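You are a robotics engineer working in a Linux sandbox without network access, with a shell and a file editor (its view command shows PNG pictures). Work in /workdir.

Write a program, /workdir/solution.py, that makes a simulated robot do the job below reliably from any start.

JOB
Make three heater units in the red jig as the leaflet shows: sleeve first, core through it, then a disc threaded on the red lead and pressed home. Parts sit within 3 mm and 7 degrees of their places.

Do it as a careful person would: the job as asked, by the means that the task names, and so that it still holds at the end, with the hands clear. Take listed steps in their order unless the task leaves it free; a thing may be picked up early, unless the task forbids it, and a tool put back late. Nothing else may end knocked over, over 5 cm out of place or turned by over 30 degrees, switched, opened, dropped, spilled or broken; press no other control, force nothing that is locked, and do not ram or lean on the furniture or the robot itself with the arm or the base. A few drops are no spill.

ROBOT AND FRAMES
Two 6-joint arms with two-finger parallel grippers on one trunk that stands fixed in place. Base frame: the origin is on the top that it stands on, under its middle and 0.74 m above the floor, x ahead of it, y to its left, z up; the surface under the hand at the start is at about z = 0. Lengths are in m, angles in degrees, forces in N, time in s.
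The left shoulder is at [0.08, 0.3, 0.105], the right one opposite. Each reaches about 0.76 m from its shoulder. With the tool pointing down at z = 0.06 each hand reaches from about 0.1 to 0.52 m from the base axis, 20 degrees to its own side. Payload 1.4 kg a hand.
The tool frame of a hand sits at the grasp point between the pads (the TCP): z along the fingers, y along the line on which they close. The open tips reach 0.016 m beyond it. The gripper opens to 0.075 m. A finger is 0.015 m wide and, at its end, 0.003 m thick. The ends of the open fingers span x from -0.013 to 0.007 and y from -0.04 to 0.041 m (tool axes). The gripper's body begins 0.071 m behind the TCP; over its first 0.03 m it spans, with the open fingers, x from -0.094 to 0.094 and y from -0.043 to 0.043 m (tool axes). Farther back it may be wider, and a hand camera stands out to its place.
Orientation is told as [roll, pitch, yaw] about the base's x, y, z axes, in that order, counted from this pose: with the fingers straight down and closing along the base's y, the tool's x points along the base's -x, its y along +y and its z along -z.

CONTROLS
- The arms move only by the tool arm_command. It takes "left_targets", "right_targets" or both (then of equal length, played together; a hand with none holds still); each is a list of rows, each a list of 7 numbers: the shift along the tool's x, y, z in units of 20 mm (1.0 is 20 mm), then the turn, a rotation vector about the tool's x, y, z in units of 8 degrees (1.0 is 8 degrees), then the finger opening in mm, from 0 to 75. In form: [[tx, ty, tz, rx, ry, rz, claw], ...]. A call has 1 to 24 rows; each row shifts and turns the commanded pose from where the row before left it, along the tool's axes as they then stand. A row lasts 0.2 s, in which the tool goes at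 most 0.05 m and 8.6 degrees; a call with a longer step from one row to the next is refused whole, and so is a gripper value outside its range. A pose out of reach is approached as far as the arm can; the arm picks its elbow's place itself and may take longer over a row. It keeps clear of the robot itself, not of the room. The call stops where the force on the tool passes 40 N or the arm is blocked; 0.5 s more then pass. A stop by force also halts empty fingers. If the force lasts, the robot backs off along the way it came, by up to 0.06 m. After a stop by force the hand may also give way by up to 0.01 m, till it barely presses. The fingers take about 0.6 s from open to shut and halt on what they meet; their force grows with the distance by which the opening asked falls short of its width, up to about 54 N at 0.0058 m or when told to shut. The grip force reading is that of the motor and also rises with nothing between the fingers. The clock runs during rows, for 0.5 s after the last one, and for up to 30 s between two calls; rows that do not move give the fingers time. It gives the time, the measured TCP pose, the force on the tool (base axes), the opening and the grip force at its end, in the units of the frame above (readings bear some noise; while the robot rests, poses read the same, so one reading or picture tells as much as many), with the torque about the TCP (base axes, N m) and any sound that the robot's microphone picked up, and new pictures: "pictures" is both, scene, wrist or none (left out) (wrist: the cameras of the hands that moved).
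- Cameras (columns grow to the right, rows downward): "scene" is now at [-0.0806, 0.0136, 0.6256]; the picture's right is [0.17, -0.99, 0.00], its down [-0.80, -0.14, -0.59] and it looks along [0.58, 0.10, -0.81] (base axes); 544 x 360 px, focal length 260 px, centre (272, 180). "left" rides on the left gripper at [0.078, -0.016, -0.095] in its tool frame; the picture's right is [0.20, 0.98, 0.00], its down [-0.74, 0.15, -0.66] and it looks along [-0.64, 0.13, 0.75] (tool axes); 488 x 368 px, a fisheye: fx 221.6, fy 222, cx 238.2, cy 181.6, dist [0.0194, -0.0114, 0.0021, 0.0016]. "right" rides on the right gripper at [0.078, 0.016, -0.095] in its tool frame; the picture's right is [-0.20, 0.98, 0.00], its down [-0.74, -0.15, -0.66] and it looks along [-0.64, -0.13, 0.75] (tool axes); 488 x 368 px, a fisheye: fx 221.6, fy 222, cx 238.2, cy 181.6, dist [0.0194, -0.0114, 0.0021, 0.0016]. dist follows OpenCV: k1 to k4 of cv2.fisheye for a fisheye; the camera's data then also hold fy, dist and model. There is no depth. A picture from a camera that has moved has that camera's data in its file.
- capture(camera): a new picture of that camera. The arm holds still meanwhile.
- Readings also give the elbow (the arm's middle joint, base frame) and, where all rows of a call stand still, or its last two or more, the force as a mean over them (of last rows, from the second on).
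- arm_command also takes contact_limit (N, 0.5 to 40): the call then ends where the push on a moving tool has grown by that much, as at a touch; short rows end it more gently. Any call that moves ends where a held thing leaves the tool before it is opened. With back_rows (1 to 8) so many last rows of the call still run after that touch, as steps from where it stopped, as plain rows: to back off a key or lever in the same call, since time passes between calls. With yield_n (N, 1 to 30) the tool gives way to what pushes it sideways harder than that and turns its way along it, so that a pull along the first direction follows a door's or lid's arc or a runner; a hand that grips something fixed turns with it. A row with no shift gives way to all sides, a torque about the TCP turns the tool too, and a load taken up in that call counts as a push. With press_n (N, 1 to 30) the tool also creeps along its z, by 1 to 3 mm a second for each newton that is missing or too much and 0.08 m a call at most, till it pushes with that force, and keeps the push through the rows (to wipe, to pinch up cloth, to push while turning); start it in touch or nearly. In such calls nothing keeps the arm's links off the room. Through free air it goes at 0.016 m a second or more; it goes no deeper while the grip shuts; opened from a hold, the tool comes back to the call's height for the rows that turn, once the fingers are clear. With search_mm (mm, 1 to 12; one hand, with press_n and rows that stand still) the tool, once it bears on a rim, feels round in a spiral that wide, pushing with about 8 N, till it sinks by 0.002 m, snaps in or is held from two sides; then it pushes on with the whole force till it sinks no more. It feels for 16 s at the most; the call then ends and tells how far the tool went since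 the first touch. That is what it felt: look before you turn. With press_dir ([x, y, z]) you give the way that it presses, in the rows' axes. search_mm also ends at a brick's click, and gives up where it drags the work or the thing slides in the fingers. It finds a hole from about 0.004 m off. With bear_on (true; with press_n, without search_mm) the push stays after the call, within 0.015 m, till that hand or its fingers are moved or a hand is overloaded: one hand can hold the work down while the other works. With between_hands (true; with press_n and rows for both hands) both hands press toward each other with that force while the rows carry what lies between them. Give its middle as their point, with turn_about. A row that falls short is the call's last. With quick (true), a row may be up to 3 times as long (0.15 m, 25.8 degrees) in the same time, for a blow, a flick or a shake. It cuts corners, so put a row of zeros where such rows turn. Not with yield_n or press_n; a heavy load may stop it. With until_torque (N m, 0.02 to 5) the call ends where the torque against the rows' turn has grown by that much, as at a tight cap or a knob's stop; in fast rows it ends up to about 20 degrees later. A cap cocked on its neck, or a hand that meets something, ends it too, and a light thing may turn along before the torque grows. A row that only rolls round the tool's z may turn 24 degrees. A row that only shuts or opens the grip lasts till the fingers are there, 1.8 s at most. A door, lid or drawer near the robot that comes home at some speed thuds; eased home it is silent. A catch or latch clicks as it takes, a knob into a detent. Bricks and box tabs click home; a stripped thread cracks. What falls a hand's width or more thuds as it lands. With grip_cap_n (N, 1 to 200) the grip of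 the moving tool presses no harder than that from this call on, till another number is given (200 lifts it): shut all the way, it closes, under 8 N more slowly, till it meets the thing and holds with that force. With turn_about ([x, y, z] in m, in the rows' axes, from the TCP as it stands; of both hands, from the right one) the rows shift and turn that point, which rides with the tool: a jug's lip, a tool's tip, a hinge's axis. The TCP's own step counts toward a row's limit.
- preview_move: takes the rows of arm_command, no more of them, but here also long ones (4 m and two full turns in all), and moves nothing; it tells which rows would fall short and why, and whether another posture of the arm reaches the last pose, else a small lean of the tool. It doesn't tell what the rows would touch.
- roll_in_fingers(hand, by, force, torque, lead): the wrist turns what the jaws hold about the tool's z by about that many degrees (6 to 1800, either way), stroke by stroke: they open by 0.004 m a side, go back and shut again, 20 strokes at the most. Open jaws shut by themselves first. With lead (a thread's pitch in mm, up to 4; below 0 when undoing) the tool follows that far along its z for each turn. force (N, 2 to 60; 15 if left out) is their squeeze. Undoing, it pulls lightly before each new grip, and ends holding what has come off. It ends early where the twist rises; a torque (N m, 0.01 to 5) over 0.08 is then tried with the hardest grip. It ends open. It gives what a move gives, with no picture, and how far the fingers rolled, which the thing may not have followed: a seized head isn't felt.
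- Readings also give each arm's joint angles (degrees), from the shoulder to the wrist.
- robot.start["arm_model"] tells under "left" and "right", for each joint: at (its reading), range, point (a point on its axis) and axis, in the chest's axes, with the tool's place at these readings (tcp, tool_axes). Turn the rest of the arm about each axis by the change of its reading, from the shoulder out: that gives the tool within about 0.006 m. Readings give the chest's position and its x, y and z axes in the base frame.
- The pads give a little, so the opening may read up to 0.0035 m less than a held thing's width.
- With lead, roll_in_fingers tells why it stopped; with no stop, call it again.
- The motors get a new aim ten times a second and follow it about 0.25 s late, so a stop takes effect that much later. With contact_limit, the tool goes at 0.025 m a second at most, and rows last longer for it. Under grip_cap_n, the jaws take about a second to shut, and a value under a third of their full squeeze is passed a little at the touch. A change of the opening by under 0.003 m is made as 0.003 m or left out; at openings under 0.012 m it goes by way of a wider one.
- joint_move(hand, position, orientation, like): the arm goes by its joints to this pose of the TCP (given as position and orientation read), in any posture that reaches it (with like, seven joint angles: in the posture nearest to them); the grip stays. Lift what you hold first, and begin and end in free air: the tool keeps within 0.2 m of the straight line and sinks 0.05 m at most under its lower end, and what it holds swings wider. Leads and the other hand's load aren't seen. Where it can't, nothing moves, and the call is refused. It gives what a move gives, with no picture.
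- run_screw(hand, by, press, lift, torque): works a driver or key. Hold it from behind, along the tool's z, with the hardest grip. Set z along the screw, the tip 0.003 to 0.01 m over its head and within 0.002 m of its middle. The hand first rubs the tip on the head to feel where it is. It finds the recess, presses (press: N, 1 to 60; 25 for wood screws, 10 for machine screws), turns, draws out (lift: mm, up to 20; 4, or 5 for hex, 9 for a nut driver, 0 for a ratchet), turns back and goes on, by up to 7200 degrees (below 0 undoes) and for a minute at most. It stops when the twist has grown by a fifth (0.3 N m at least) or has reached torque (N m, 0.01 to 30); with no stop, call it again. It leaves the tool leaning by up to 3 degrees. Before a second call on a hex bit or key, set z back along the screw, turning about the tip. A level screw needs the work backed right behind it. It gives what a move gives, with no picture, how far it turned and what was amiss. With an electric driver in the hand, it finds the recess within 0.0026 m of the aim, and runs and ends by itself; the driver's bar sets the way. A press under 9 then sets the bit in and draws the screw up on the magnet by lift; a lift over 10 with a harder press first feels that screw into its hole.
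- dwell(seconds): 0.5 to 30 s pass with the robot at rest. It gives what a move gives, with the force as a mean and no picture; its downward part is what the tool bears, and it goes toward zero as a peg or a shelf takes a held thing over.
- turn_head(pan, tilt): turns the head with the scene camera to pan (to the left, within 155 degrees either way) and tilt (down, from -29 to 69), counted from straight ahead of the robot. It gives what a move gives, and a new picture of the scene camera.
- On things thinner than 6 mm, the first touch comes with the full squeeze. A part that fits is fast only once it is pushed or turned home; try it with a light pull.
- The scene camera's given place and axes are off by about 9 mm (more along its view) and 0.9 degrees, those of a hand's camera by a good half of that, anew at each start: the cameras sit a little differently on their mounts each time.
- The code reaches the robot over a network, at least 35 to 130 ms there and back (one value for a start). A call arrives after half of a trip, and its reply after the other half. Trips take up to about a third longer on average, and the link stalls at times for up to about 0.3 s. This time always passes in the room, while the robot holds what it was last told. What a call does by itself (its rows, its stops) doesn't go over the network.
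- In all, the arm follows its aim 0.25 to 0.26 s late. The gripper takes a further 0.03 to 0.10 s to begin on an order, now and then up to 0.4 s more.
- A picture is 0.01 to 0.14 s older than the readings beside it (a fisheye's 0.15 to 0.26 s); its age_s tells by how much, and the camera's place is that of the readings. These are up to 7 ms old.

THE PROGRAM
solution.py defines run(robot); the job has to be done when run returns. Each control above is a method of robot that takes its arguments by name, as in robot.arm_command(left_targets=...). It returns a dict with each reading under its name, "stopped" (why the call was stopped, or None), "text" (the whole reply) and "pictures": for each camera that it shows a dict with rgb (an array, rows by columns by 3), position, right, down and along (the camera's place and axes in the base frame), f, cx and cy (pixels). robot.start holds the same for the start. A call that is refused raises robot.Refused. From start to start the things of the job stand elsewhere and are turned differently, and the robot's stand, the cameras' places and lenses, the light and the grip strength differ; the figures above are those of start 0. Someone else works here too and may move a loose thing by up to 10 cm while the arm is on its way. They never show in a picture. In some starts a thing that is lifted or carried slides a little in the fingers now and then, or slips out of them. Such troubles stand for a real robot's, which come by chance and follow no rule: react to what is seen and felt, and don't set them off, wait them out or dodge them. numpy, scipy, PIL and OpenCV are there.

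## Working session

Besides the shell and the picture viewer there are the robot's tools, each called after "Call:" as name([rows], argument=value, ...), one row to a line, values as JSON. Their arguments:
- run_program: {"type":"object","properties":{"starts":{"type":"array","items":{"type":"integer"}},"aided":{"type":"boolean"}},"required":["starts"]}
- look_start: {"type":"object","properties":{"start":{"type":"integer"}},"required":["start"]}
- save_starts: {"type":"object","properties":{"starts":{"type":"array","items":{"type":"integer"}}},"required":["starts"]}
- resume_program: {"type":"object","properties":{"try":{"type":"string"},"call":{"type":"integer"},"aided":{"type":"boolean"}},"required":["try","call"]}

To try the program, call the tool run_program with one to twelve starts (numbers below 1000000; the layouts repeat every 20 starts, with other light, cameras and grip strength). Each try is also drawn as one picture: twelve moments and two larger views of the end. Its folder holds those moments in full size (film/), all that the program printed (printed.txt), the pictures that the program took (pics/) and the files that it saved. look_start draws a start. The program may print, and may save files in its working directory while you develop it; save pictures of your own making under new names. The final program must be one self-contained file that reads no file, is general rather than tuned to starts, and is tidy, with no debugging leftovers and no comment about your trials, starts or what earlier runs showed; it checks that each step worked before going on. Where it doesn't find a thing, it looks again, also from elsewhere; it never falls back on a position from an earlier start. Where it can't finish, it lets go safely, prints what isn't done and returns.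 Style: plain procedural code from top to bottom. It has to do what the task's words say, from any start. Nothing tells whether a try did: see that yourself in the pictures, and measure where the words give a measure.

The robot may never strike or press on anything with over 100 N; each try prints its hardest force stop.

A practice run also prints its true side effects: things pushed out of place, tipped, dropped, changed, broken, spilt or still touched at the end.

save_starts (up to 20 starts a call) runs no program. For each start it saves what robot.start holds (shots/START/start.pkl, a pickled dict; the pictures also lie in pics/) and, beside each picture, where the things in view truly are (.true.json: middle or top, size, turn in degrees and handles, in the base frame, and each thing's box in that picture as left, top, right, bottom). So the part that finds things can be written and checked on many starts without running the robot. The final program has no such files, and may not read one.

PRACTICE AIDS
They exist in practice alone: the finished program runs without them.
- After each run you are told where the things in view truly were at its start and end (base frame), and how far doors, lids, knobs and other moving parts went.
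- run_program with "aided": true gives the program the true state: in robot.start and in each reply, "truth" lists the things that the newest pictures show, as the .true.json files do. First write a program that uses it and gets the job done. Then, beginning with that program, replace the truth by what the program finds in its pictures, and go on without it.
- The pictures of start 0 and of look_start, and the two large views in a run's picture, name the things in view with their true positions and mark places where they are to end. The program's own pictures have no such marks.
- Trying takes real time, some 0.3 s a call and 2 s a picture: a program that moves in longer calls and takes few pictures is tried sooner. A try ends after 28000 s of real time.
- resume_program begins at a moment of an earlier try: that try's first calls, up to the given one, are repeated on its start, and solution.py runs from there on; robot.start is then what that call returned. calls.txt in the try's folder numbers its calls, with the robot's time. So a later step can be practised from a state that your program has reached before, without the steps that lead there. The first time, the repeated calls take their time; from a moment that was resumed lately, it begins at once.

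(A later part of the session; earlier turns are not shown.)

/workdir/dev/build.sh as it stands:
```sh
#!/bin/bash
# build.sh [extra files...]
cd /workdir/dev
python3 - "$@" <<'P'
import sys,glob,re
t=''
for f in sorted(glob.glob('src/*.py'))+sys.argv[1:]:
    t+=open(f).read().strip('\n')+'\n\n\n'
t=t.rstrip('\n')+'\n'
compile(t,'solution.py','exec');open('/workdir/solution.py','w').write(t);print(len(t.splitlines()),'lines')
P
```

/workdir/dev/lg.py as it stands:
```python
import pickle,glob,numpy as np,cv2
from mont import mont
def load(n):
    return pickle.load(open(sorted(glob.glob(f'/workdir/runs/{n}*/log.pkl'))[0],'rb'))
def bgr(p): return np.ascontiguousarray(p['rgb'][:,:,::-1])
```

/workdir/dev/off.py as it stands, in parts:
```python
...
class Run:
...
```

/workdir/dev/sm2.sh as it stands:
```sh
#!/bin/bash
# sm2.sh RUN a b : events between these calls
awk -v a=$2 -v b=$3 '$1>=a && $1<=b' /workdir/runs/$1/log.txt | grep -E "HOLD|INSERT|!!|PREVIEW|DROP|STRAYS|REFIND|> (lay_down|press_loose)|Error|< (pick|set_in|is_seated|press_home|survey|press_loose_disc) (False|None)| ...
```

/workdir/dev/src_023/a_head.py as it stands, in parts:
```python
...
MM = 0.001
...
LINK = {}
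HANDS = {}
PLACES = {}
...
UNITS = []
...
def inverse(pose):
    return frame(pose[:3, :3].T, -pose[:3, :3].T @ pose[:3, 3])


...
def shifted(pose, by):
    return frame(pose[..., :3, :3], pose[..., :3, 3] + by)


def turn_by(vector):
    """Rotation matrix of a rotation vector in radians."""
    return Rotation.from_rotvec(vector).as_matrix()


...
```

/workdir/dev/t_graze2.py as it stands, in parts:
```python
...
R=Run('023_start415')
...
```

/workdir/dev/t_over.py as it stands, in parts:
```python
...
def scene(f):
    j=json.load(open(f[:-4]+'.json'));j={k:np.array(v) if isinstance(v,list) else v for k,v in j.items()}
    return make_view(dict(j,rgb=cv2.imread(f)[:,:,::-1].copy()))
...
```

```bash
cd /workdir/dev; cat > mk_resume.py <<'EOF'
import sys,re
from off import *
r,units=sys.argv[1],eval(sys.argv[2]);R=Run(r);pics=R.D['pics'];n=max(pics)
t=re.findall(r'\[\[(.*)\] \[(.*)\]\]',open(R.d+'/log.txt').read().strip().split('\n')[-1])[0]
mounts={h:(lambda p:inverse(p['tool'])@p['eye'])([p for p in pics.values() if p['hand']==h][-1]).tolist() for h in('left','right')}
tilts={h:[float(v) for v in x.split()] for h,x in zip(('left','right'),t)}
open('x_resume.py','w').write(f'''
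def find_mount(hand):
    HANDS[hand].update(mount=np.array({mounts}[hand]), tilt=turn_by(np.radians({tilts}[hand])), busy=hand == "left")
    HANDS[hand]["lag"] = np.array([3, 2, 3]) * MM * (hand == "left")
    HANDS[hand]["aim"] = shifted(HANDS[hand]["aim"], -HANDS[hand]["lag"])
    return True
def find_things():
    PLACES.update({{k: np.array(v) for k, v in {dict((k,v.tolist()) for k,v in pics[n]['places'].items())}.items()}})
    UNITS[:] = {units}
    LINK["last seen"] = PLACES["tray"][:3, 3]
    return True
''')
EOF
python mk_resume.py 023_start265 [3,3,2]; grep capture /workdir/runs/023_start265/calls.txt | tail -2; ./build.sh x_resume.py debug.py
```

```text
614 598.8 s capture
617 603.7 s capture
1743 lines
```

Call:
resume_program(try="023_start265", call=616, aided=true)

```text
start 265: the program ran to its end; ended at 673 s after 72 calls; force stops 0; side effects: none; picture: runs/027_start265/film.png
truly, at the start (base frame, m): large core middle [0.365, 0.132, 0.047], turned -107.0 degrees; large core middle [0.354, 0.081, 0.047], turned -98.0 degrees; large core middle [0.347, 0.029, 0.047], turned -89.0 degrees; leaflet middle [0.52, 0.219, 0.133], turned -89.0 degrees; small carton middle [0.557, -0.17, 0.04], turned -93.0 degrees; core holder middle [0.355, 0.08, 0.013], turned -100.0 degrees; shallow disc tray middle [0.102, 0.504, 0.008], turned -91.0 degrees; small carton middle [0.547, 0.65, 0.05], turned -86.0 degrees; sleeve holder middle [0.103, 0.012, 0.008], turned -102.0 degrees
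truly, at the end (base frame, m): large sleeve middle [0.177, 0.175, 0.031], turned -75.0 degrees; large core middle [0.176, 0.175, 0.047], turned -90.0 degrees; large sleeve middle [0.177, 0.285, 0.031], turned -140.0 degrees; large core middle [0.178, 0.229, 0.047], turned -83.0 degrees; large sleeve middle [0.177, 0.23, 0.031], turned -172.0 degrees; large core middle [0.176, 0.286, 0.046], turned -51.0 degrees; large disc middle [0.176, 0.175, 0.061], turned -176.0 degrees; large disc middle [0.178, 0.228, 0.061], turned -153.0 degrees; shallow disc tray middle [0.102, 0.504, 0.008], turned -91.0 degrees; yellow tray middle [0.127, -0.685, 0.013], turned -90.0 degrees; small carton middle [0.557, -0.17, 0.04], turned -93.0 degrees; small carton middle [0.547, 0.65, 0.05], turned -86.0 degrees; packet middle [0.177, -0.835, 0.015], turned -76.0 degrees
Unit 1 is done.
Unit 2 is done.
Unit 3 is done.
calls 65 time 673.3 cpu 3
```

```bash
cd /workdir/dev; W=170 ./sm2.sh 027_start265 0 100; python - <<'EOF'
import pickle,numpy as np
D=pickle.load(open('/workdir/runs/027_start265/dbg.pkl','rb'))
n=max(D['truth']);print([(t['name'],np.round(np.array(t['centre'])*1e3)) for k in (n-2,n-1,n) for t in D['truth'].get(k,[]) if t['name']=='large disc'])
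EOF
```

```text
4 < grip {cost:35.9 hand:left pick:[89.9 -10] hole:2 set:[10 -10]}
29 HOLD disc d [0.5 -0.1 -1.21] [-0.5 -0.3 -0. ] true [180. 176.] z115 tilt 6
55 !! arm_command None heard: snap
57 INSERT disc above seat 2.0 set [10 -10] miss [-4.7 -0.29] F [2. -0.4 10.4] true [175. 175.] z56 tilt 1
[('large disc', array([176., 175.,  61.])), ('large disc', array([178., 228.,  61.])), ('large disc', array([176., 175.,  61.])), ('large disc', array([178., 228.,  61.])), ('large disc', array([176., 175.,  61.])), ('large disc', array([178., 228.,  61.]))]
```

View /workdir/runs/027_start265/film.png

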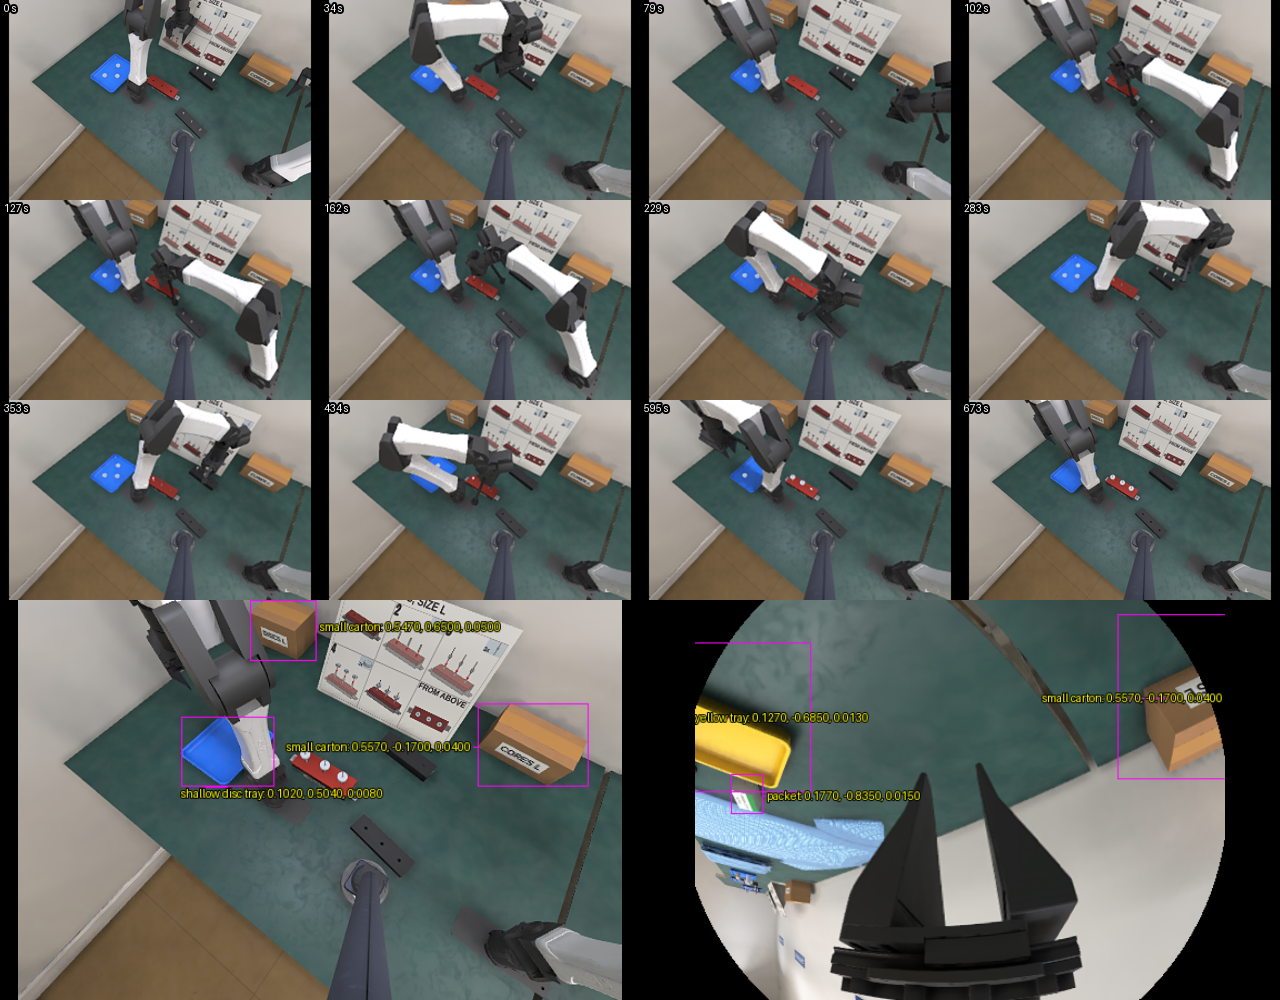

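```bash
cd /workdir/dev; ./build.sh debug.py; cp -r src src_028; cat > odd.sh <<'EOF'
#!/bin/bash
# odd.sh RUNPREFIX : only what went otherwise than planned
for d in /workdir/runs/$1_*; do
python3 - $d <<'P'
import sys,re
L=open(sys.argv[1]+'/log.txt').read().split('\n');out=[];ins=0
for l in L:
    n=l.split()[0] if l.strip() else ''
    if '> set_in' in l: ins=0
    if 'INSERT' in l:
        ins+=1;k=l.split('INSERT')[1].split()[0];h=float(re.search(r'above seat (\S+)',l).group(1))
        if h>5: out.append('%s:%s+%.0f'%(n,k[0],h))
    for pat,tag in(('< pick None','pick'),('< set_in False','setin'),('< is_seated False','unseated'),('> find_stray','stray'),('> lay_down','lay'),('out of reach','short'),('PREVIEW','prev'),('left the tool','slip'),('stopped in row','stop'),('leant','leant'),('Traceback','CRASH'),('> press_loose','loose'),('< find_mount False','mount'),('< press_home False','nosnap')):
        if pat in l: out.append(n+':'+tag)
    if '> take_stock' in l and int(n)>40 and 'disc' not in l: out.append(n+':stock')
picks=sum('> pick' in l for l in L)
print(sys.argv[1].split('/')[-1],'calls',L[-2].split()[0],'picks',picks,' '.join(out[:25]))
P
done
EOF
chmod +x odd.sh; ./odd.sh 025
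```

```text
1731 lines
025_start1303 calls 599 picks 27 
025_start1305 calls 884 picks 29 82:short 88:stock 716:d+34
025_start1315 calls 792 picks 28 84:s+8 115:s+8 146:s+8 175:s+8 206:s+8 236:s+8 262:s+16 294:s+7 295:setin 295:lay 424:prev
025_start143 calls 607 picks 27 
025_start25 calls 625 picks 29 113:stock
025_start265 calls 626 picks 29 153:stock
025_start35 calls 607 picks 27 
025_start415 calls 580 picks 27 
```

Call:
run_program(starts=[2015,2025,2040,2062,2084,2106,2128,2150,2172,2193,2217,2238], aided=true)

```text
start 2015: the program ran to its end; ended at 633 s after 613 calls; force stops 0; side effects: none; picture: runs/028_start2015/film.png
truly, at the start (base frame, m): large core middle [0.255, 0.12, 0.047], turned -101.0 degrees; large core middle [0.249, 0.069, 0.047], turned -92.0 degrees; large core middle [0.247, 0.017, 0.047], turned -83.0 degrees; leaflet middle [0.482, 0.179, 0.133], turned -99.0 degrees; small carton middle [0.557, -0.17, 0.04], turned -93.0 degrees; core holder middle [0.25, 0.068, 0.013], turned -94.0 degrees; shallow disc tray middle [0.171, 0.529, 0.008], turned -64.0 degrees; small carton middle [0.547, 0.65, 0.05], turned -86.0 degrees; sleeve holder middle [0.107, -0.012, 0.008], turned -104.0 degrees
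truly, at the end (base frame, m): large sleeve middle [0.177, 0.175, 0.031], turned -90.0 degrees; large core middle [0.176, 0.231, 0.046], turned -80.0 degrees; large sleeve middle [0.177, 0.23, 0.031], turned -35.0 degrees; large core middle [0.176, 0.176, 0.046], turned -90.0 degrees; large sleeve middle [0.177, 0.285, 0.031], turned 0.0 degrees; large core middle [0.178, 0.286, 0.046], turned -70.0 degrees; large disc middle [0.179, 0.287, 0.061], turned -123.0 degrees; large disc middle [0.175, 0.231, 0.061], turned -124.0 degrees; large disc middle [0.175, 0.177, 0.061], turned -124.0 degrees; shallow disc tray middle [0.171, 0.529, 0.008], turned -64.0 degrees; yellow tray middle [0.127, -0.685, 0.013], turned -90.0 degrees; small carton middle [0.557, -0.17, 0.04], turned -93.0 degrees; small carton middle [0.547, 0.65, 0.05], turned -86.0 degrees; packet middle [0.177, -0.835, 0.015], turned -76.0 degrees
Unit 1 is done.
Unit 2 is done.
Unit 3 is done.
calls 566 time 633.3 cpu 39

start 2025: the program ran to its end; ended at 666 s after 639 calls; force stops 0; side effects: none; picture: runs/028_start2025/film.png
truly, at the start (base frame, m): large core middle [0.365, 0.132, 0.047], turned -107.0 degrees; large core middle [0.354, 0.081, 0.047], turned -98.0 degrees; large core middle [0.347, 0.029, 0.047], turned -89.0 degrees; leaflet middle [0.52, 0.219, 0.133], turned -89.0 degrees; small carton middle [0.557, -0.17, 0.04], turned -93.0 degrees; core holder middle [0.355, 0.08, 0.013], turned -100.0 degrees; shallow disc tray middle [0.102, 0.504, 0.008], turned -91.0 degrees; small carton middle [0.547, 0.65, 0.05], turned -86.0 degrees; sleeve holder middle [0.103, 0.012, 0.008], turned -102.0 degrees
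truly, at the end (base frame, m): large sleeve middle [0.177, 0.175, 0.031], turned -87.0 degrees; large core middle [0.176, 0.286, 0.046], turned -51.0 degrees; large sleeve middle [0.177, 0.23, 0.031], turned -77.0 degrees; large core middle [0.178, 0.176, 0.047], turned -91.0 degrees; large sleeve middle [0.177, 0.285, 0.031], turned -97.0 degrees; large core middle [0.176, 0.231, 0.047], turned -81.0 degrees; large disc middle [0.176, 0.287, 0.061], turned -131.0 degrees; large disc middle [0.178, 0.177, 0.061], turned -123.0 degrees; large disc middle [0.176, 0.232, 0.061], turned -153.0 degrees; shallow disc tray middle [0.102, 0.504, 0.008], turned -91.0 degrees; yellow tray middle [0.127, -0.685, 0.013], turned -90.0 degrees; small carton middle [0.557, -0.17, 0.04], turned -93.0 degrees; small carton middle [0.547, 0.65, 0.05], turned -86.0 degrees; packet middle [0.177, -0.835, 0.015], turned -76.0 degrees
Unit 1 is done.
Unit 2 is done.
Unit 3 is done.
calls 593 time 666.4 cpu 42

start 2040: the program ran to its end; ended at 659 s after 693 calls; force stops 0; side effects: none; picture: runs/028_start2040/film.png
truly, at the start (base frame, m): large sleeve middle [0.334, -0.19, 0.019], turned -123.0 degrees; large core middle [0.476, -0.094, 0.047], turned -120.0 degrees; large sleeve middle [0.306, -0.234, 0.019], turned -123.0 degrees; large core middle [0.454, -0.141, 0.047], turned -111.0 degrees; large sleeve middle [0.278, -0.278, 0.019], turned -123.0 degrees; large core middle [0.435, -0.189, 0.047], turned -102.0 degrees; large disc middle [0.296, 0.24, 0.008], turned -66.0 degrees; large disc middle [0.356, 0.204, 0.008], turned -66.0 degrees; large disc middle [0.385, 0.27, 0.008], turned -66.0 degrees; shallow disc tray middle [0.348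, 0.234, 0.008], turned -64.0 degrees; sleeve holder middle [0.306, -0.234, 0.008], turned -123.0 degrees; core holder middle [0.455, -0.142, 0.013], turned -113.0 degrees; small carton middle [0.697, 0.4, 0.05], turned -86.0 degrees; leaflet middle [0.64, -0.07, 0.133], turned -95.0 degrees; small carton middle [0.707, -0.42, 0.04], turned -93.0 degrees
truly, at the end (base frame, m): large sleeve middle [0.327, -0.02, 0.031], turned -90.0 degrees; large core middle [0.326, -0.019, 0.046], turned -88.0 degrees; large sleeve middle [0.327, -0.075, 0.031], turned -93.0 degrees; large core middle [0.327, -0.076, 0.047], turned 180.0 degrees; large sleeve middle [0.327, 0.035, 0.031], turned -89.0 degrees; large core middle [0.328, 0.036, 0.046], turned -89.0 degrees; large disc middle [0.325, -0.018, 0.061], turned -55.0 degrees; large disc middle [0.328, 0.037, 0.061], turned -55.0 degrees; large disc middle [0.327, -0.076, 0.061], turned -108.0 degrees; sleeve holder middle [0.305, -0.235, 0.008], turned -123.0 degrees; shallow disc tray middle [0.348, 0.233, 0.008], turned -64.0 degrees; core holder middle [0.455, -0.142, 0.013], turned -113.0 degrees; small carton middle [0.697, 0.4, 0.05], turned -86.0 degrees; small carton middle [0.707, -0.42, 0.04], turned -93.0 degrees
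Unit 1 is done.
Unit 2 is done.
Unit 3 is done.
calls 643 time 658.8 cpu 39

start 2062: the program ran to its end; ended at 606 s after 624 calls; force stops 0; side effects: none; picture: runs/028_start2062/film.png
truly, at the start (base frame, m): large sleeve middle [0.368, -0.18, 0.019], turned -121.0 degrees; large core middle [0.48, -0.168, 0.047], turned -99.0 degrees; large sleeve middle [0.341, -0.225, 0.019], turned -121.0 degrees; large sleeve middle [0.315, -0.269, 0.019], turned -121.0 degrees; large core middle [0.477, -0.272, 0.047], turned -81.0 degrees; large disc middle [0.243, 0.231, 0.008], turned -86.0 degrees; large disc middle [0.287, 0.176, 0.008], turned -86.0 degrees; large disc middle [0.336, 0.228, 0.008], turned -86.0 degrees; sleeve holder middle [0.341, -0.225, 0.008], turned -121.0 degrees; core holder middle [0.478, -0.22, 0.013], turned -92.0 degrees; shallow disc tray middle [0.29, 0.207, 0.008], turned -84.0 degrees; small carton middle [0.697, 0.4, 0.05], turned -86.0 degrees; small carton middle [0.707, -0.42, 0.04], turned -93.0 degrees; leaflet middle [0.669, -0.062, 0.133], turned -87.0 degrees
truly, at the end (base frame, m): large sleeve middle [0.327, 0.035, 0.031], turned -90.0 degrees; large core middle [0.326, 0.036, 0.046], turned -90.0 degrees; large sleeve middle [0.327, -0.075, 0.031], turned -94.0 degrees; large core middle [0.328, -0.075, 0.047], turned -90.0 degrees; large sleeve middle [0.327, -0.02, 0.031], turned -90.0 degrees; large core middle [0.327, -0.019, 0.046], turned -90.0 degrees; large disc middle [0.328, -0.018, 0.061], turned -86.0 degrees; large disc middle [0.328, -0.075, 0.061], turned -137.0 degrees; large disc middle [0.325, 0.037, 0.061], turned -85.0 degrees; sleeve holder middle [0.342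, -0.224, 0.008], turned -121.0 degrees; shallow disc tray middle [0.291, 0.206, 0.008], turned -84.0 degrees; core holder middle [0.478, -0.22, 0.013], turned -92.0 degrees; small carton middle [0.697, 0.4, 0.05], turned -86.0 degrees; small carton middle [0.707, -0.42, 0.04], turned -93.0 degrees
Unit 1 is done.
Unit 2 is done.
Unit 3 is done.
calls 576 time 605.6 cpu 38

start 2084: the program ran to its end; ended at 656 s after 694 calls; force stops 0; side effects: none; picture: runs/028_start2084/film.png
truly, at the start (base frame, m): large core middle [0.494, -0.065, 0.047], turned -105.0 degrees; large core middle [0.484, -0.116, 0.047], turned -96.0 degrees; large core middle [0.478, -0.167, 0.047], turned -87.0 degrees; large disc middle [0.225, 0.36, 0.008], turned -56.0 degrees; large disc middle [0.29, 0.334, 0.008], turned -56.0 degrees; large disc middle [0.307, 0.403, 0.008], turned -56.0 degrees; shallow disc tray middle [0.278, 0.362, 0.008], turned -54.0 degrees; core holder middle [0.485, -0.117, 0.013], turned -98.0 degrees; leaflet middle [0.656, 0.143, 0.133], turned -86.0 degrees; small carton middle [0.707, -0.32, 0.04], turned -93.0 degrees; sleeve holder middle [0.179, -0.059, 0.008], turned -54.0 degrees; small carton middle [0.697, 0.5, 0.05], turned -86.0 degrees
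truly, at the end (base frame, m): large sleeve middle [0.327, 0.025, 0.031], turned -77.0 degrees; large core middle [0.326, 0.136, 0.046], turned -88.0 degrees; large sleeve middle [0.327, 0.08, 0.031], turned -81.0 degrees; large core middle [0.328, 0.08, 0.047], turned -81.0 degrees; large sleeve middle [0.327, 0.135, 0.031], turned -88.0 degrees; large core middle [0.327, 0.024, 0.047], turned -79.0 degrees; large disc middle [0.329, 0.08, 0.061], turned -96.0 degrees; large disc middle [0.325, 0.136, 0.061], turned -77.0 degrees; large disc middle [0.327, 0.024, 0.061], turned -77.0 degrees; shallow disc tray middle [0.278, 0.362, 0.008], turned -54.0 degrees; core holder middle [0.485, -0.117, 0.013], turned -98.0 degrees; sleeve holder middle [0.179, -0.059, 0.008], turned -54.0 degrees; small carton middle [0.697, 0.5, 0.05], turned -86.0 degrees; yellow tray middle [0.277, -0.835, 0.013], turned -90.0 degrees; small carton middle [0.707, -0.32, 0.04], turned -93.0 degrees
Unit 1 is done.
Unit 2 is done.
Unit 3 is done.
calls 648 time 656.0 cpu 39

start 2106: the program ran to its end; ended at 629 s after 646 calls; force stops 0; side effects: none; picture: runs/028_start2106/film.png
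truly, at the start (base frame, m): large sleeve middle [0.251, -0.16, 0.019], turned -86.0 degrees; large core middle [0.521, -0.154, 0.047], turned -117.0 degrees; large sleeve middle [0.254, -0.212, 0.019], turned -86.0 degrees; large core middle [0.502, -0.202, 0.047], turned -108.0 degrees; large sleeve middle [0.257, -0.264, 0.019], turned -86.0 degrees; large core middle [0.486, -0.251, 0.047], turned -99.0 degrees; large disc middle [0.288, 0.208, 0.008], turned -66.0 degrees; large disc middle [0.348, 0.172, 0.008], turned -66.0 degrees; large disc middle [0.377, 0.237, 0.008], turned -66.0 degrees; shallow disc tray middle [0.341, 0.201, 0.008], turned -64.0 degrees; core holder middle [0.502, -0.203, 0.013], turned -110.0 degrees; sleeve holder middle [0.254, -0.212, 0.008], turned -86.0 degrees; small carton middle [0.697, 0.4, 0.05], turned -86.0 degrees; small carton middle [0.707, -0.42, 0.04], turned -93.0 degrees; leaflet middle [0.673, -0.035, 0.133], turned -92.0 degrees
truly, at the end (base frame, m): large sleeve middle [0.327, -0.075, 0.031], turned -90.0 degrees; large core middle [0.327, -0.019, 0.046], turned -90.0 degrees; large sleeve middle [0.327, -0.02, 0.031], turned -90.0 degrees; large core middle [0.326, -0.074, 0.046], turned -90.0 degrees; large sleeve middle [0.327, 0.035, 0.031], turned -60.0 degrees; large core middle [0.328, 0.035, 0.047], turned -90.0 degrees; large disc middle [0.329, 0.035, 0.061], turned -64.0 degrees; large disc middle [0.327, -0.018, 0.061], turned -53.0 degrees; large disc middle [0.325, -0.073, 0.061], turned -56.0 degrees; sleeve holder middle [0.254, -0.212, 0.008], turned -86.0 degrees; shallow disc tray middle [0.341, 0.201, 0.008], turned -64.0 degrees; core holder middle [0.502, -0.203, 0.013], turned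 -110.0 degrees; small carton middle [0.697, 0.4, 0.05], turned -86.0 degrees; small carton middle [0.707, -0.42, 0.04], turned -93.0 degrees
Unit 1 is done.
Unit 2 is done.
Unit 3 is done.
calls 600 time 628.6 cpu 38

start 2128: the program ran to its end; ended at 709 s after 677 calls; force stops 0; side effects: none; picture: runs/028_start2128/film.png
truly, at the start (base frame, m): large core middle [0.369, 0.117, 0.047], turned -98.0 degrees; large core middle [0.366, 0.066, 0.047], turned -89.0 degrees; large disc middle [0.237, 0.537, 0.008], turned -120.0 degrees; large disc middle [0.242, 0.467, 0.008], turned -120.0 degrees; large disc middle [0.312, 0.482, 0.008], turned -120.0 degrees; leaflet middle [0.526, 0.214, 0.133], turned -85.0 degrees; core holder middle [0.367, 0.065, 0.013], turned -91.0 degrees; small carton middle [0.607, -0.17, 0.04], turned -93.0 degrees; shallow disc tray middle [0.262, 0.49, 0.008], turned -118.0 degrees; sleeve holder middle [0.16, 0.015, 0.008], turned -74.0 degrees; small carton middle [0.597, 0.65, 0.05], turned -86.0 degrees
truly, at the end (base frame, m): large sleeve middle [0.227, 0.285, 0.031], turned -36.0 degrees; large core middle [0.229, 0.285, 0.046], turned -81.0 degrees; large sleeve middle [0.227, 0.23, 0.031], turned 54.0 degrees; large core middle [0.226, 0.23, 0.047], turned -80.0 degrees; large sleeve middle [0.227, 0.175, 0.031], turned 44.0 degrees; large core middle [0.226, 0.176, 0.046], turned -91.0 degrees; large disc middle [0.225, 0.231, 0.061], turned 178.0 degrees; large disc middle [0.229, 0.285, 0.061], turned -163.0 degrees; large disc middle [0.225, 0.176, 0.061], turned -163.0 degrees; shallow disc tray middle [0.262, 0.49, 0.008], turned -118.0 degrees; yellow tray middle [0.177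, -0.685, 0.013], turned -90.0 degrees; small carton middle [0.607, -0.17, 0.04], turned -93.0 degrees; packet middle [0.227, -0.835, 0.015], turned -76.0 degrees; small carton middle [0.597, 0.65, 0.05], turned -86.0 degrees
Unit 1 is done.
Unit 2 is done.
Unit 3 is done.
calls 631 time 709.0 cpu 41

start 2150: the program ran to its end; ended at 636 s after 651 calls; force stops 0; side effects: none; picture: runs/028_start2150/film.png
truly, at the start (base frame, m): large sleeve middle [0.303, -0.124, 0.019], turned -91.0 degrees; large core middle [0.472, -0.051, 0.047], turned -106.0 degrees; large sleeve middle [0.301, -0.176, 0.019], turned -91.0 degrees; large core middle [0.463, -0.102, 0.047], turned -97.0 degrees; large sleeve middle [0.3, -0.228, 0.019], turned -91.0 degrees; large core middle [0.456, -0.154, 0.047], turned -88.0 degrees; large disc middle [0.215, 0.378, 0.008], turned -80.0 degrees; large disc middle [0.264, 0.327, 0.008], turned -80.0 degrees; large disc middle [0.309, 0.383, 0.008], turned -80.0 degrees; shallow disc tray middle [0.264, 0.357, 0.008], turned -78.0 degrees; sleeve holder middle [0.301, -0.176, 0.008], turned -91.0 degrees; core holder middle [0.463, -0.103, 0.013], turned -99.0 degrees; small carton middle [0.707, -0.32, 0.04], turned -93.0 degrees; leaflet middle [0.641, 0.026, 0.133], turned -88.0 degrees; small carton middle [0.697, 0.5, 0.05], turned -86.0 degrees
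truly, at the end (base frame, m): large sleeve middle [0.327, 0.08, 0.031], turned -86.0 degrees; large core middle [0.328, 0.135, 0.047], turned -96.0 degrees; large sleeve middle [0.327, 0.135, 0.031], turned -54.0 degrees; large core middle [0.327, 0.024, 0.047], turned -177.0 degrees; large sleeve middle [0.327, 0.025, 0.031], turned -87.0 degrees; large core middle [0.328, 0.081, 0.046], turned -85.0 degrees; large disc middle [0.327, 0.024, 0.061], turned -74.0 degrees; large disc middle [0.328, 0.082, 0.061], turned -99.0 degrees; large disc middle [0.329, 0.135, 0.061], turned -109.0 degrees; shallow disc tray middle [0.265, 0.358, 0.008], turned -79.0 degrees; sleeve holder middle [0.302, -0.176, 0.008], turned -91.0 degrees; core holder middle [0.463, -0.103, 0.013], turned -99.0 degrees; small carton middle [0.697, 0.5, 0.05], turned -86.0 degrees; yellow tray middle [0.277, -0.835, 0.013], turned -90.0 degrees; small carton middle [0.707, -0.32, 0.04], turned -93.0 degrees
Unit 1 is done.
Unit 2 is done.
Unit 3 is done.
calls 603 time 635.7 cpu 39

start 2172: the program ran to its end; ended at 626 s after 640 calls; force stops 0; side effects: none; picture: runs/028_start2172/film.png
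truly, at the start (base frame, m): large core middle [0.414, -0.241, 0.047], turned -109.0 degrees; large sleeve middle [0.252, -0.217, 0.019], turned -66.0 degrees; large core middle [0.402, -0.291, 0.047], turned -100.0 degrees; large sleeve middle [0.273, -0.264, 0.019], turned -66.0 degrees; large core middle [0.393, -0.342, 0.047], turned -91.0 degrees; large disc middle [0.313, 0.25, 0.008], turned -114.0 degrees; large disc middle [0.326, 0.181, 0.008], turned -114.0 degrees; large disc middle [0.394, 0.204, 0.008], turned -114.0 degrees; core holder middle [0.403, -0.292, 0.013], turned -102.0 degrees; shallow disc tray middle [0.343, 0.207, 0.008], turned -112.0 degrees; sleeve holder middle [0.252, -0.217, 0.008], turned -66.0 degrees; small carton middle [0.697, 0.4, 0.05], turned -86.0 degrees; small carton middle [0.707, -0.42, 0.04], turned -93.0 degrees; leaflet middle [0.643, 0.013, 0.133], turned -97.0 degrees
truly, at the end (base frame, m): large sleeve middle [0.327, 0.035, 0.031], turned -60.0 degrees; large core middle [0.326, 0.034, 0.046], turned -90.0 degrees; large sleeve middle [0.327, -0.075, 0.031], turned -91.0 degrees; large core middle [0.327, -0.074, 0.046], turned -91.0 degrees; large sleeve middle [0.327, -0.02, 0.031], turned -90.0 degrees; large core middle [0.326, -0.02, 0.047], turned -90.0 degrees; large disc middle [0.326, 0.033, 0.061], turned -124.0 degrees; large disc middle [0.325, -0.02, 0.061], turned -93.0 degrees; large disc middle [0.327, -0.073, 0.061], turned -95.0 degrees; core holder middle [0.403, -0.292, 0.013], turned -102.0 degrees; sleeve holder middle [0.252, -0.218, 0.008], turned -67.0 degrees; shallow disc tray middle [0.343, 0.207, 0.008], turned -112.0 degrees; small carton middle [0.697, 0.4, 0.05], turned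 -86.0 degrees; small carton middle [0.707, -0.42, 0.04], turned -93.0 degrees
Unit 1 is done.
Unit 2 is done.
Unit 3 is done.
calls 594 time 625.5 cpu 38

start 2193: the program ran to its end; ended at 611 s after 643 calls; force stops 0; side effects: none; picture: runs/028_start2193/film.png
truly, at the start (base frame, m): large core middle [0.518, -0.146, 0.047], turned -94.0 degrees; large core middle [0.522, -0.25, 0.047], turned -76.0 degrees; large disc middle [0.36, 0.279, 0.008], turned -95.0 degrees; large disc middle [0.395, 0.217, 0.008], turned -95.0 degrees; shallow disc tray middle [0.402, 0.247, 0.008], turned -93.0 degrees; core holder middle [0.519, -0.198, 0.013], turned -87.0 degrees; sleeve holder middle [0.202, -0.148, 0.008], turned -69.0 degrees; small carton middle [0.697, 0.4, 0.05], turned -86.0 degrees; small carton middle [0.707, -0.42, 0.04], turned -93.0 degrees; leaflet middle [0.665, -0.02, 0.133], turned -89.0 degrees
truly, at the end (base frame, m): large sleeve middle [0.327, -0.075, 0.031], turned -90.0 degrees; large core middle [0.328, 0.034, 0.047], turned -90.0 degrees; large sleeve middle [0.327, -0.02, 0.031], turned -90.0 degrees; large core middle [0.327, -0.074, 0.046], turned -90.0 degrees; large sleeve middle [0.327, 0.035, 0.031], turned -52.0 degrees; large core middle [0.328, -0.019, 0.046], turned -90.0 degrees; large disc middle [0.327, -0.073, 0.061], turned -95.0 degrees; large disc middle [0.329, 0.034, 0.061], turned -96.0 degrees; large disc middle [0.328, -0.018, 0.061], turned -86.0 degrees; shallow disc tray middle [0.402, 0.247, 0.008], turned -93.0 degrees; sleeve holder middle [0.202, -0.148, 0.008], turned -69.0 degrees; core holder middle [0.519, -0.198, 0.013], turned -87.0 degrees; small carton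 middle [0.697, 0.4, 0.05], turned -86.0 degrees; small carton middle [0.707, -0.42, 0.04], turned -93.0 degrees
Unit 1 is done.
Unit 2 is done.
Unit 3 is done.
calls 597 time 611.0 cpu 38

start 2217: the program ran to its end; ended at 655 s after 683 calls; force stops 0; side effects: none; picture: runs/028_start2217/film.png
truly, at the start (base frame, m): large sleeve middle [0.352, -0.149, 0.019], turned -76.0 degrees; large core middle [0.516, -0.075, 0.047], turned -93.0 degrees; large sleeve middle [0.365, -0.199, 0.019], turned -76.0 degrees; large core middle [0.518, -0.127, 0.047], turned -84.0 degrees; large sleeve middle [0.378, -0.25, 0.019], turned -76.0 degrees; large disc middle [0.341, 0.322, 0.008], turned -94.0 degrees; large disc middle [0.376, 0.261, 0.008], turned -94.0 degrees; large disc middle [0.433, 0.305, 0.008], turned -94.0 degrees; shallow disc tray middle [0.384, 0.29, 0.008], turned -92.0 degrees; sleeve holder middle [0.365, -0.199, 0.008], turned -76.0 degrees; core holder middle [0.519, -0.127, 0.013], turned -86.0 degrees; small carton middle [0.707, -0.32, 0.04], turned -93.0 degrees; leaflet middle [0.674, 0.11, 0.133], turned -90.0 degrees; small carton middle [0.697, 0.5, 0.05], turned -86.0 degrees
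truly, at the end (base frame, m): large sleeve middle [0.327, 0.135, 0.031], turned -78.0 degrees; large core middle [0.328, 0.081, 0.047], turned -74.0 degrees; large sleeve middle [0.327, 0.025, 0.031], turned -75.0 degrees; large core middle [0.328, 0.135, 0.047], turned -80.0 degrees; large sleeve middle [0.327, 0.08, 0.031], turned -71.0 degrees; large core middle [0.328, 0.026, 0.046], turned -75.0 degrees; large disc middle [0.328, 0.136, 0.061], turned -106.0 degrees; large disc middle [0.328, 0.081, 0.061], turned -86.0 degrees; large disc middle [0.328, 0.027, 0.061], turned -97.0 degrees; shallow disc tray middle [0.383, 0.29, 0.008], turned -92.0 degrees; sleeve holder middle [0.365, -0.199, 0.008], turned -76.0 degrees; core holder middle [0.519, -0.127, 0.013], turned -86.0 degrees; small carton middle [0.697, 0.5, 0.05], turned -86.0 degrees; yellow tray middle [0.277, -0.835, 0.013], turned -90.0 degrees; small carton middle [0.707, -0.32, 0.04], turned -93.0 degrees
Unit 1 is done.
Unit 2 is done.
Unit 3 is done.
calls 637 time 654.5 cpu 38

start 2238: the program ran to its end; ended at 611 s after 641 calls; force stops 0; side effects: none; picture: runs/028_start2238/film.png
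truly, at the start (base frame, m): large core middle [0.52, -0.024, 0.047], turned -123.0 degrees; large core middle [0.496, -0.069, 0.047], turned -114.0 degrees; large core middle [0.475, -0.117, 0.047], turned -105.0 degrees; large disc middle [0.209, 0.463, 0.008], turned -75.0 degrees; large disc middle [0.263, 0.417, 0.008], turned -75.0 degrees; shallow disc tray middle [0.26, 0.448, 0.008], turned -73.0 degrees; core holder middle [0.496, -0.07, 0.013], turned -116.0 degrees; small carton middle [0.707, -0.22, 0.04], turned -93.0 degrees; sleeve holder middle [0.213, -0.01, 0.008], turned -118.0 degrees
truly, at the end (base frame, m): large sleeve middle [0.327, 0.18, 0.031], turned -90.0 degrees; large core middle [0.326, 0.236, 0.047], turned -92.0 degrees; large sleeve middle [0.327, 0.235, 0.031], turned -81.0 degrees; large core middle [0.326, 0.181, 0.046], turned -92.0 degrees; large sleeve middle [0.327, 0.125, 0.031], turned -99.0 degrees; large core middle [0.328, 0.125, 0.047], turned -8.0 degrees; large disc middle [0.329, 0.125, 0.061], turned -96.0 degrees; large disc middle [0.325, 0.236, 0.061], turned -106.0 degrees; large disc middle [0.325, 0.182, 0.061], turned -116.0 degrees; shallow disc tray middle [0.26, 0.448, 0.008], turned -73.0 degrees; yellow tray middle [0.277, -0.735, 0.013], turned -90.0 degrees; leaflet middle [0.635, 0.268, 0.133], turned -81.0 degrees
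Unit 1 is done.
Unit 2 is done.
Unit 3 is done.
calls 593 time 610.9 cpu 39
```

```bash
cd /workdir/dev; sed -i "s/'> pick' in l for/'> pick ' in l for/" odd.sh; ./odd.sh 028; cat > final.py <<'EOF'
import pickle,numpy as np,glob,sys
worst=[]
for d in sorted(sum([glob.glob(f'/workdir/runs/{p}_*') for p in sys.argv[1:]],[])):
    D=pickle.load(open(d+'/dbg.pkl','rb'));P={}
    for n in sorted(D['truth']):
        for t in D['truth'][n]:
            c=np.array(t['centre'])
            k=t['name'].split()[-1]
            if k in('sleeve','core','disc') and abs(c[2]-dict(sleeve=.031,core=.0465,disc=.061)[k])<.0015 and min(abs(c[0]-x) for x in(.177,.227,.327))<.005: P[k,round((c[1]-.01)/.027)]=(c,t)
    S=[c for (k,_),(c,t) in P.items() if k=='sleeve'];s=d[14:].ljust(15)
    for kind in('core','disc'):
        o=[(min(np.linalg.norm((c-x)[:2]) for x in S)*1e3,t['tilt']) for (k,_),(c,t) in P.items() if k==kind]
        s+=kind+' '+' '.join('%.2f/%g'%x for x in o if x[0]<6)+'  '
    print(s)
print(t)
EOF
python final.py 028 025; python - <<'EOF'
import json,glob
for f in glob.glob('/workdir/start0/pics/*.json'): print(f,str(json.load(open(f)))[:200])
j=json.load(open(glob.glob('/workdir/shots/0/pics/*scene.true.json')[0]));print(type(j), j[:2] if isinstance(j,list) else list(j)); print([t['name'] for t in j] if isinstance(j,list) else '')
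EOF
```

```text
028_start2015 calls 566 picks 9 
028_start2025 calls 593 picks 9 
028_start2040 calls 643 picks 10 
028_start2062 calls 576 picks 9 
028_start2084 calls 648 picks 9 
028_start2106 calls 600 picks 9 
028_start2128 calls 631 picks 9 390:c+41
028_start2150 calls 603 picks 9 
028_start2172 calls 594 picks 9 
028_start2193 calls 597 picks 9 
028_start2217 calls 637 picks 9 
028_start2238 calls 593 picks 9 
025_start1303  core 1.41/2 1.00/2 1.00/3  disc 2.24/2 2.00/3 2.24/2  
025_start1305  core 1.00/2 1.41/3 1.41/2  disc 2.24/3 2.24/2 1.41/2  
025_start1315  core 1.41/3 1.00/1  disc 2.24/3 1.00/1  
025_start143   core 1.41/2 1.41/3 1.41/3  disc 2.24/2 2.24/3 2.83/3  
025_start25    core 1.41/3 1.00/1 1.41/3  disc 1.41/1 2.83/3 2.24/3  
025_start265   core 1.00/3 1.41/2 1.00/3  disc 2.24/3 2.00/3 1.41/2  
025_start35    core 1.41/3 1.41/4 1.41/3  disc 2.83/3 2.83/3 2.83/4  
025_start415   core 1.00/2 1.41/3 1.41/3  disc 2.24/2 2.83/3 2.83/3  
028_start2015  core 1.41/3 1.41/3 1.41/3  disc 2.83/3 2.83/3 2.24/3  
028_start2025  core 1.41/3 1.41/2 1.41/2  disc 2.24/3 2.24/2 2.24/2  
028_start2040  core 1.00/1 1.41/3 1.41/3  disc 1.00/1 2.83/3 2.24/3  
028_start2062  core 1.00/1 1.00/3 1.41/3  disc 1.00/1 2.24/3 2.83/3  
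028_start2084  core 1.41/3 1.00/2 1.00/0 2.00/3  disc 2.00/2 2.24/1 1.00/0 2.24/3  
028_start2106  core 1.41/4 1.00/3 1.00/2  disc 2.83/4 2.00/3 2.00/2  
028_start2128  core 2.00/3 1.00/2 1.41/3  disc 2.00/3 2.24/3 2.24/2  
028_start2150  core 1.00/1 1.00/2 1.41/3  disc 2.83/1 1.00/1 2.24/3 2.00/2  
028_start2172  core 1.00/3 1.00/2 1.41/3  disc 2.00/3 2.00/2 2.24/3  
028_start2193  core 1.00/3 1.41/3 1.41/2  disc 2.00/3 2.24/3 2.24/2  
028_start2217  core 1.00/1 1.41/2 1.41/3  disc 1.41/1 2.24/2 2.24/3 1.41/2  
028_start2238  core 1.41/3 1.00/2 1.41/2  disc 2.00/2 2.83/3 2.24/2  
{'name': 'leaflet', 'centre': [0.635, 0.268, 0.133], 'size': [0.42, 0.193, 0.265], 'yaw': -81.0, 'tilt': 0, 'foot_top_z': [0.0, 0.265]}
/workdir/start0/pics/000_left.json {'position': [0.3204, 0.2818, 0.2268], 'right': [-0.2027, 0.9792, -0.0028], 'down': [0.7416, 0.1554, 0.6525], 'along': [0.6395, 0.1302, -0.7578], 'f': 221.6, 'cx': 238.2, 'cy': 181.6, 'fy': 222.0, 'di
/workdir/start0/pics/000_scene.json {'position': [-0.0806, 0.0136, 0.6256], 'right': [0.1683, -0.9857, 0.0], 'down': [-0.7976, -0.1362, -0.5876], 'along': [0.5793, 0.0989, -0.8091], 'f': 260.4, 'cx': 272.0, 'cy': 180.0, 'age_s': 0.049}
/workdir/start0/pics/000_right.json {'position': [0.3217, -0.2812, 0.2248], 'right': [0.2075, 0.9783, 0.0024], 'down': [0.7345, -0.1574, 0.6601], 'along': [0.6461, -0.1351, -0.7512], 'f': 221.6, 'cx': 238.2, 'cy': 181.6, 'fy': 222.0, 'd
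<class 'dict'> ['time_s', 'things']
```

View /workdir/start0/pics/000_scene.png

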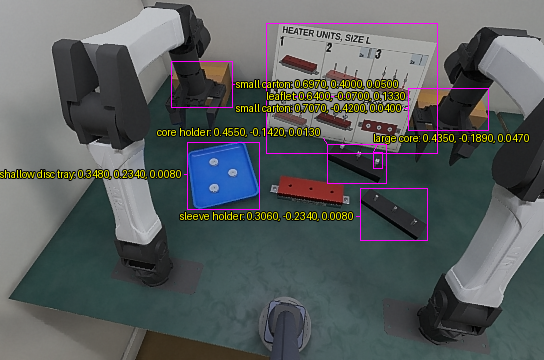

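```bash
cd /workdir/dev; ls; cat build.sh; wc -l src/*.py
```

```text
base0.py
build.sh
crop.py
debug.py
e1.py
e2.py
e3.py
ed1.py
feel.py
final.py
fing.pkl
fing.py
heldset.py
holds.py
jig1.pkl
jig1.py
kin.py
layouts.pkl
lg.py
lg.sh
lr.sh
mk_resume.py
mont.py
moved.py
moved2.py
odd.sh
off.py
scene1.py
show.py
sm.sh
sm2.sh
src
src_013
src_016
src_018
src_020
src_023
src_028
steps.py
sub.py
t1.py
t_304.py
t_aim.py
t_bel.py
t_dims.py
t_force.py
t_graze.py
t_graze2.py
t_hole.py
t_lead.py
t_lean.py
t_loose.py
t_loose2.py
t_lying.py
t_miss.py
t_mount.py
t_near.py
t_over.py
t_parts.py
t_plan.py
t_plans.py
t_prev.py
t_prev2.py
t_prev3.py
t_prev4.py
t_prev5.py
t_probe.py
t_probe2.py
t_rect.py
t_slant.py
t_st2.py
t_stray.py
t_tilt.py
t_tilt2.py
t_tip.py
t_top.py
t_touch.py
t_views.py
th.py
tq.py
tr.py
vis0.py
x1.py
x2.py
x3.py
x_drop.py
x_prev.py
x_resume.py
x_short.py
x_slip.py
#!/bin/bash
# build.sh [extra files...]
cd /workdir/dev
python3 - "$@" <<'P'
import sys,glob,re
t=''
for f in sorted(glob.glob('src/*.py'))+sys.argv[1:]:
    t+=open(f).read().strip('\n')+'\n\n\n'
t=t.rstrip('\n')+'\n'
compile(t,'solution.py','exec');open('/workdir/solution.py','w').write(t);print(len(t.splitlines()),'lines')
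P
  148 src/a_head.py
  181 src/b_motion.py
  183 src/c_vision.py
  132 src/d_things.py
  209 src/e_parts.py
  182 src/f_plan.py
  177 src/g_survey.py
  125 src/h_pick.py
  202 src/i_set.py
   63 src/k_run.py
 1602 total
```

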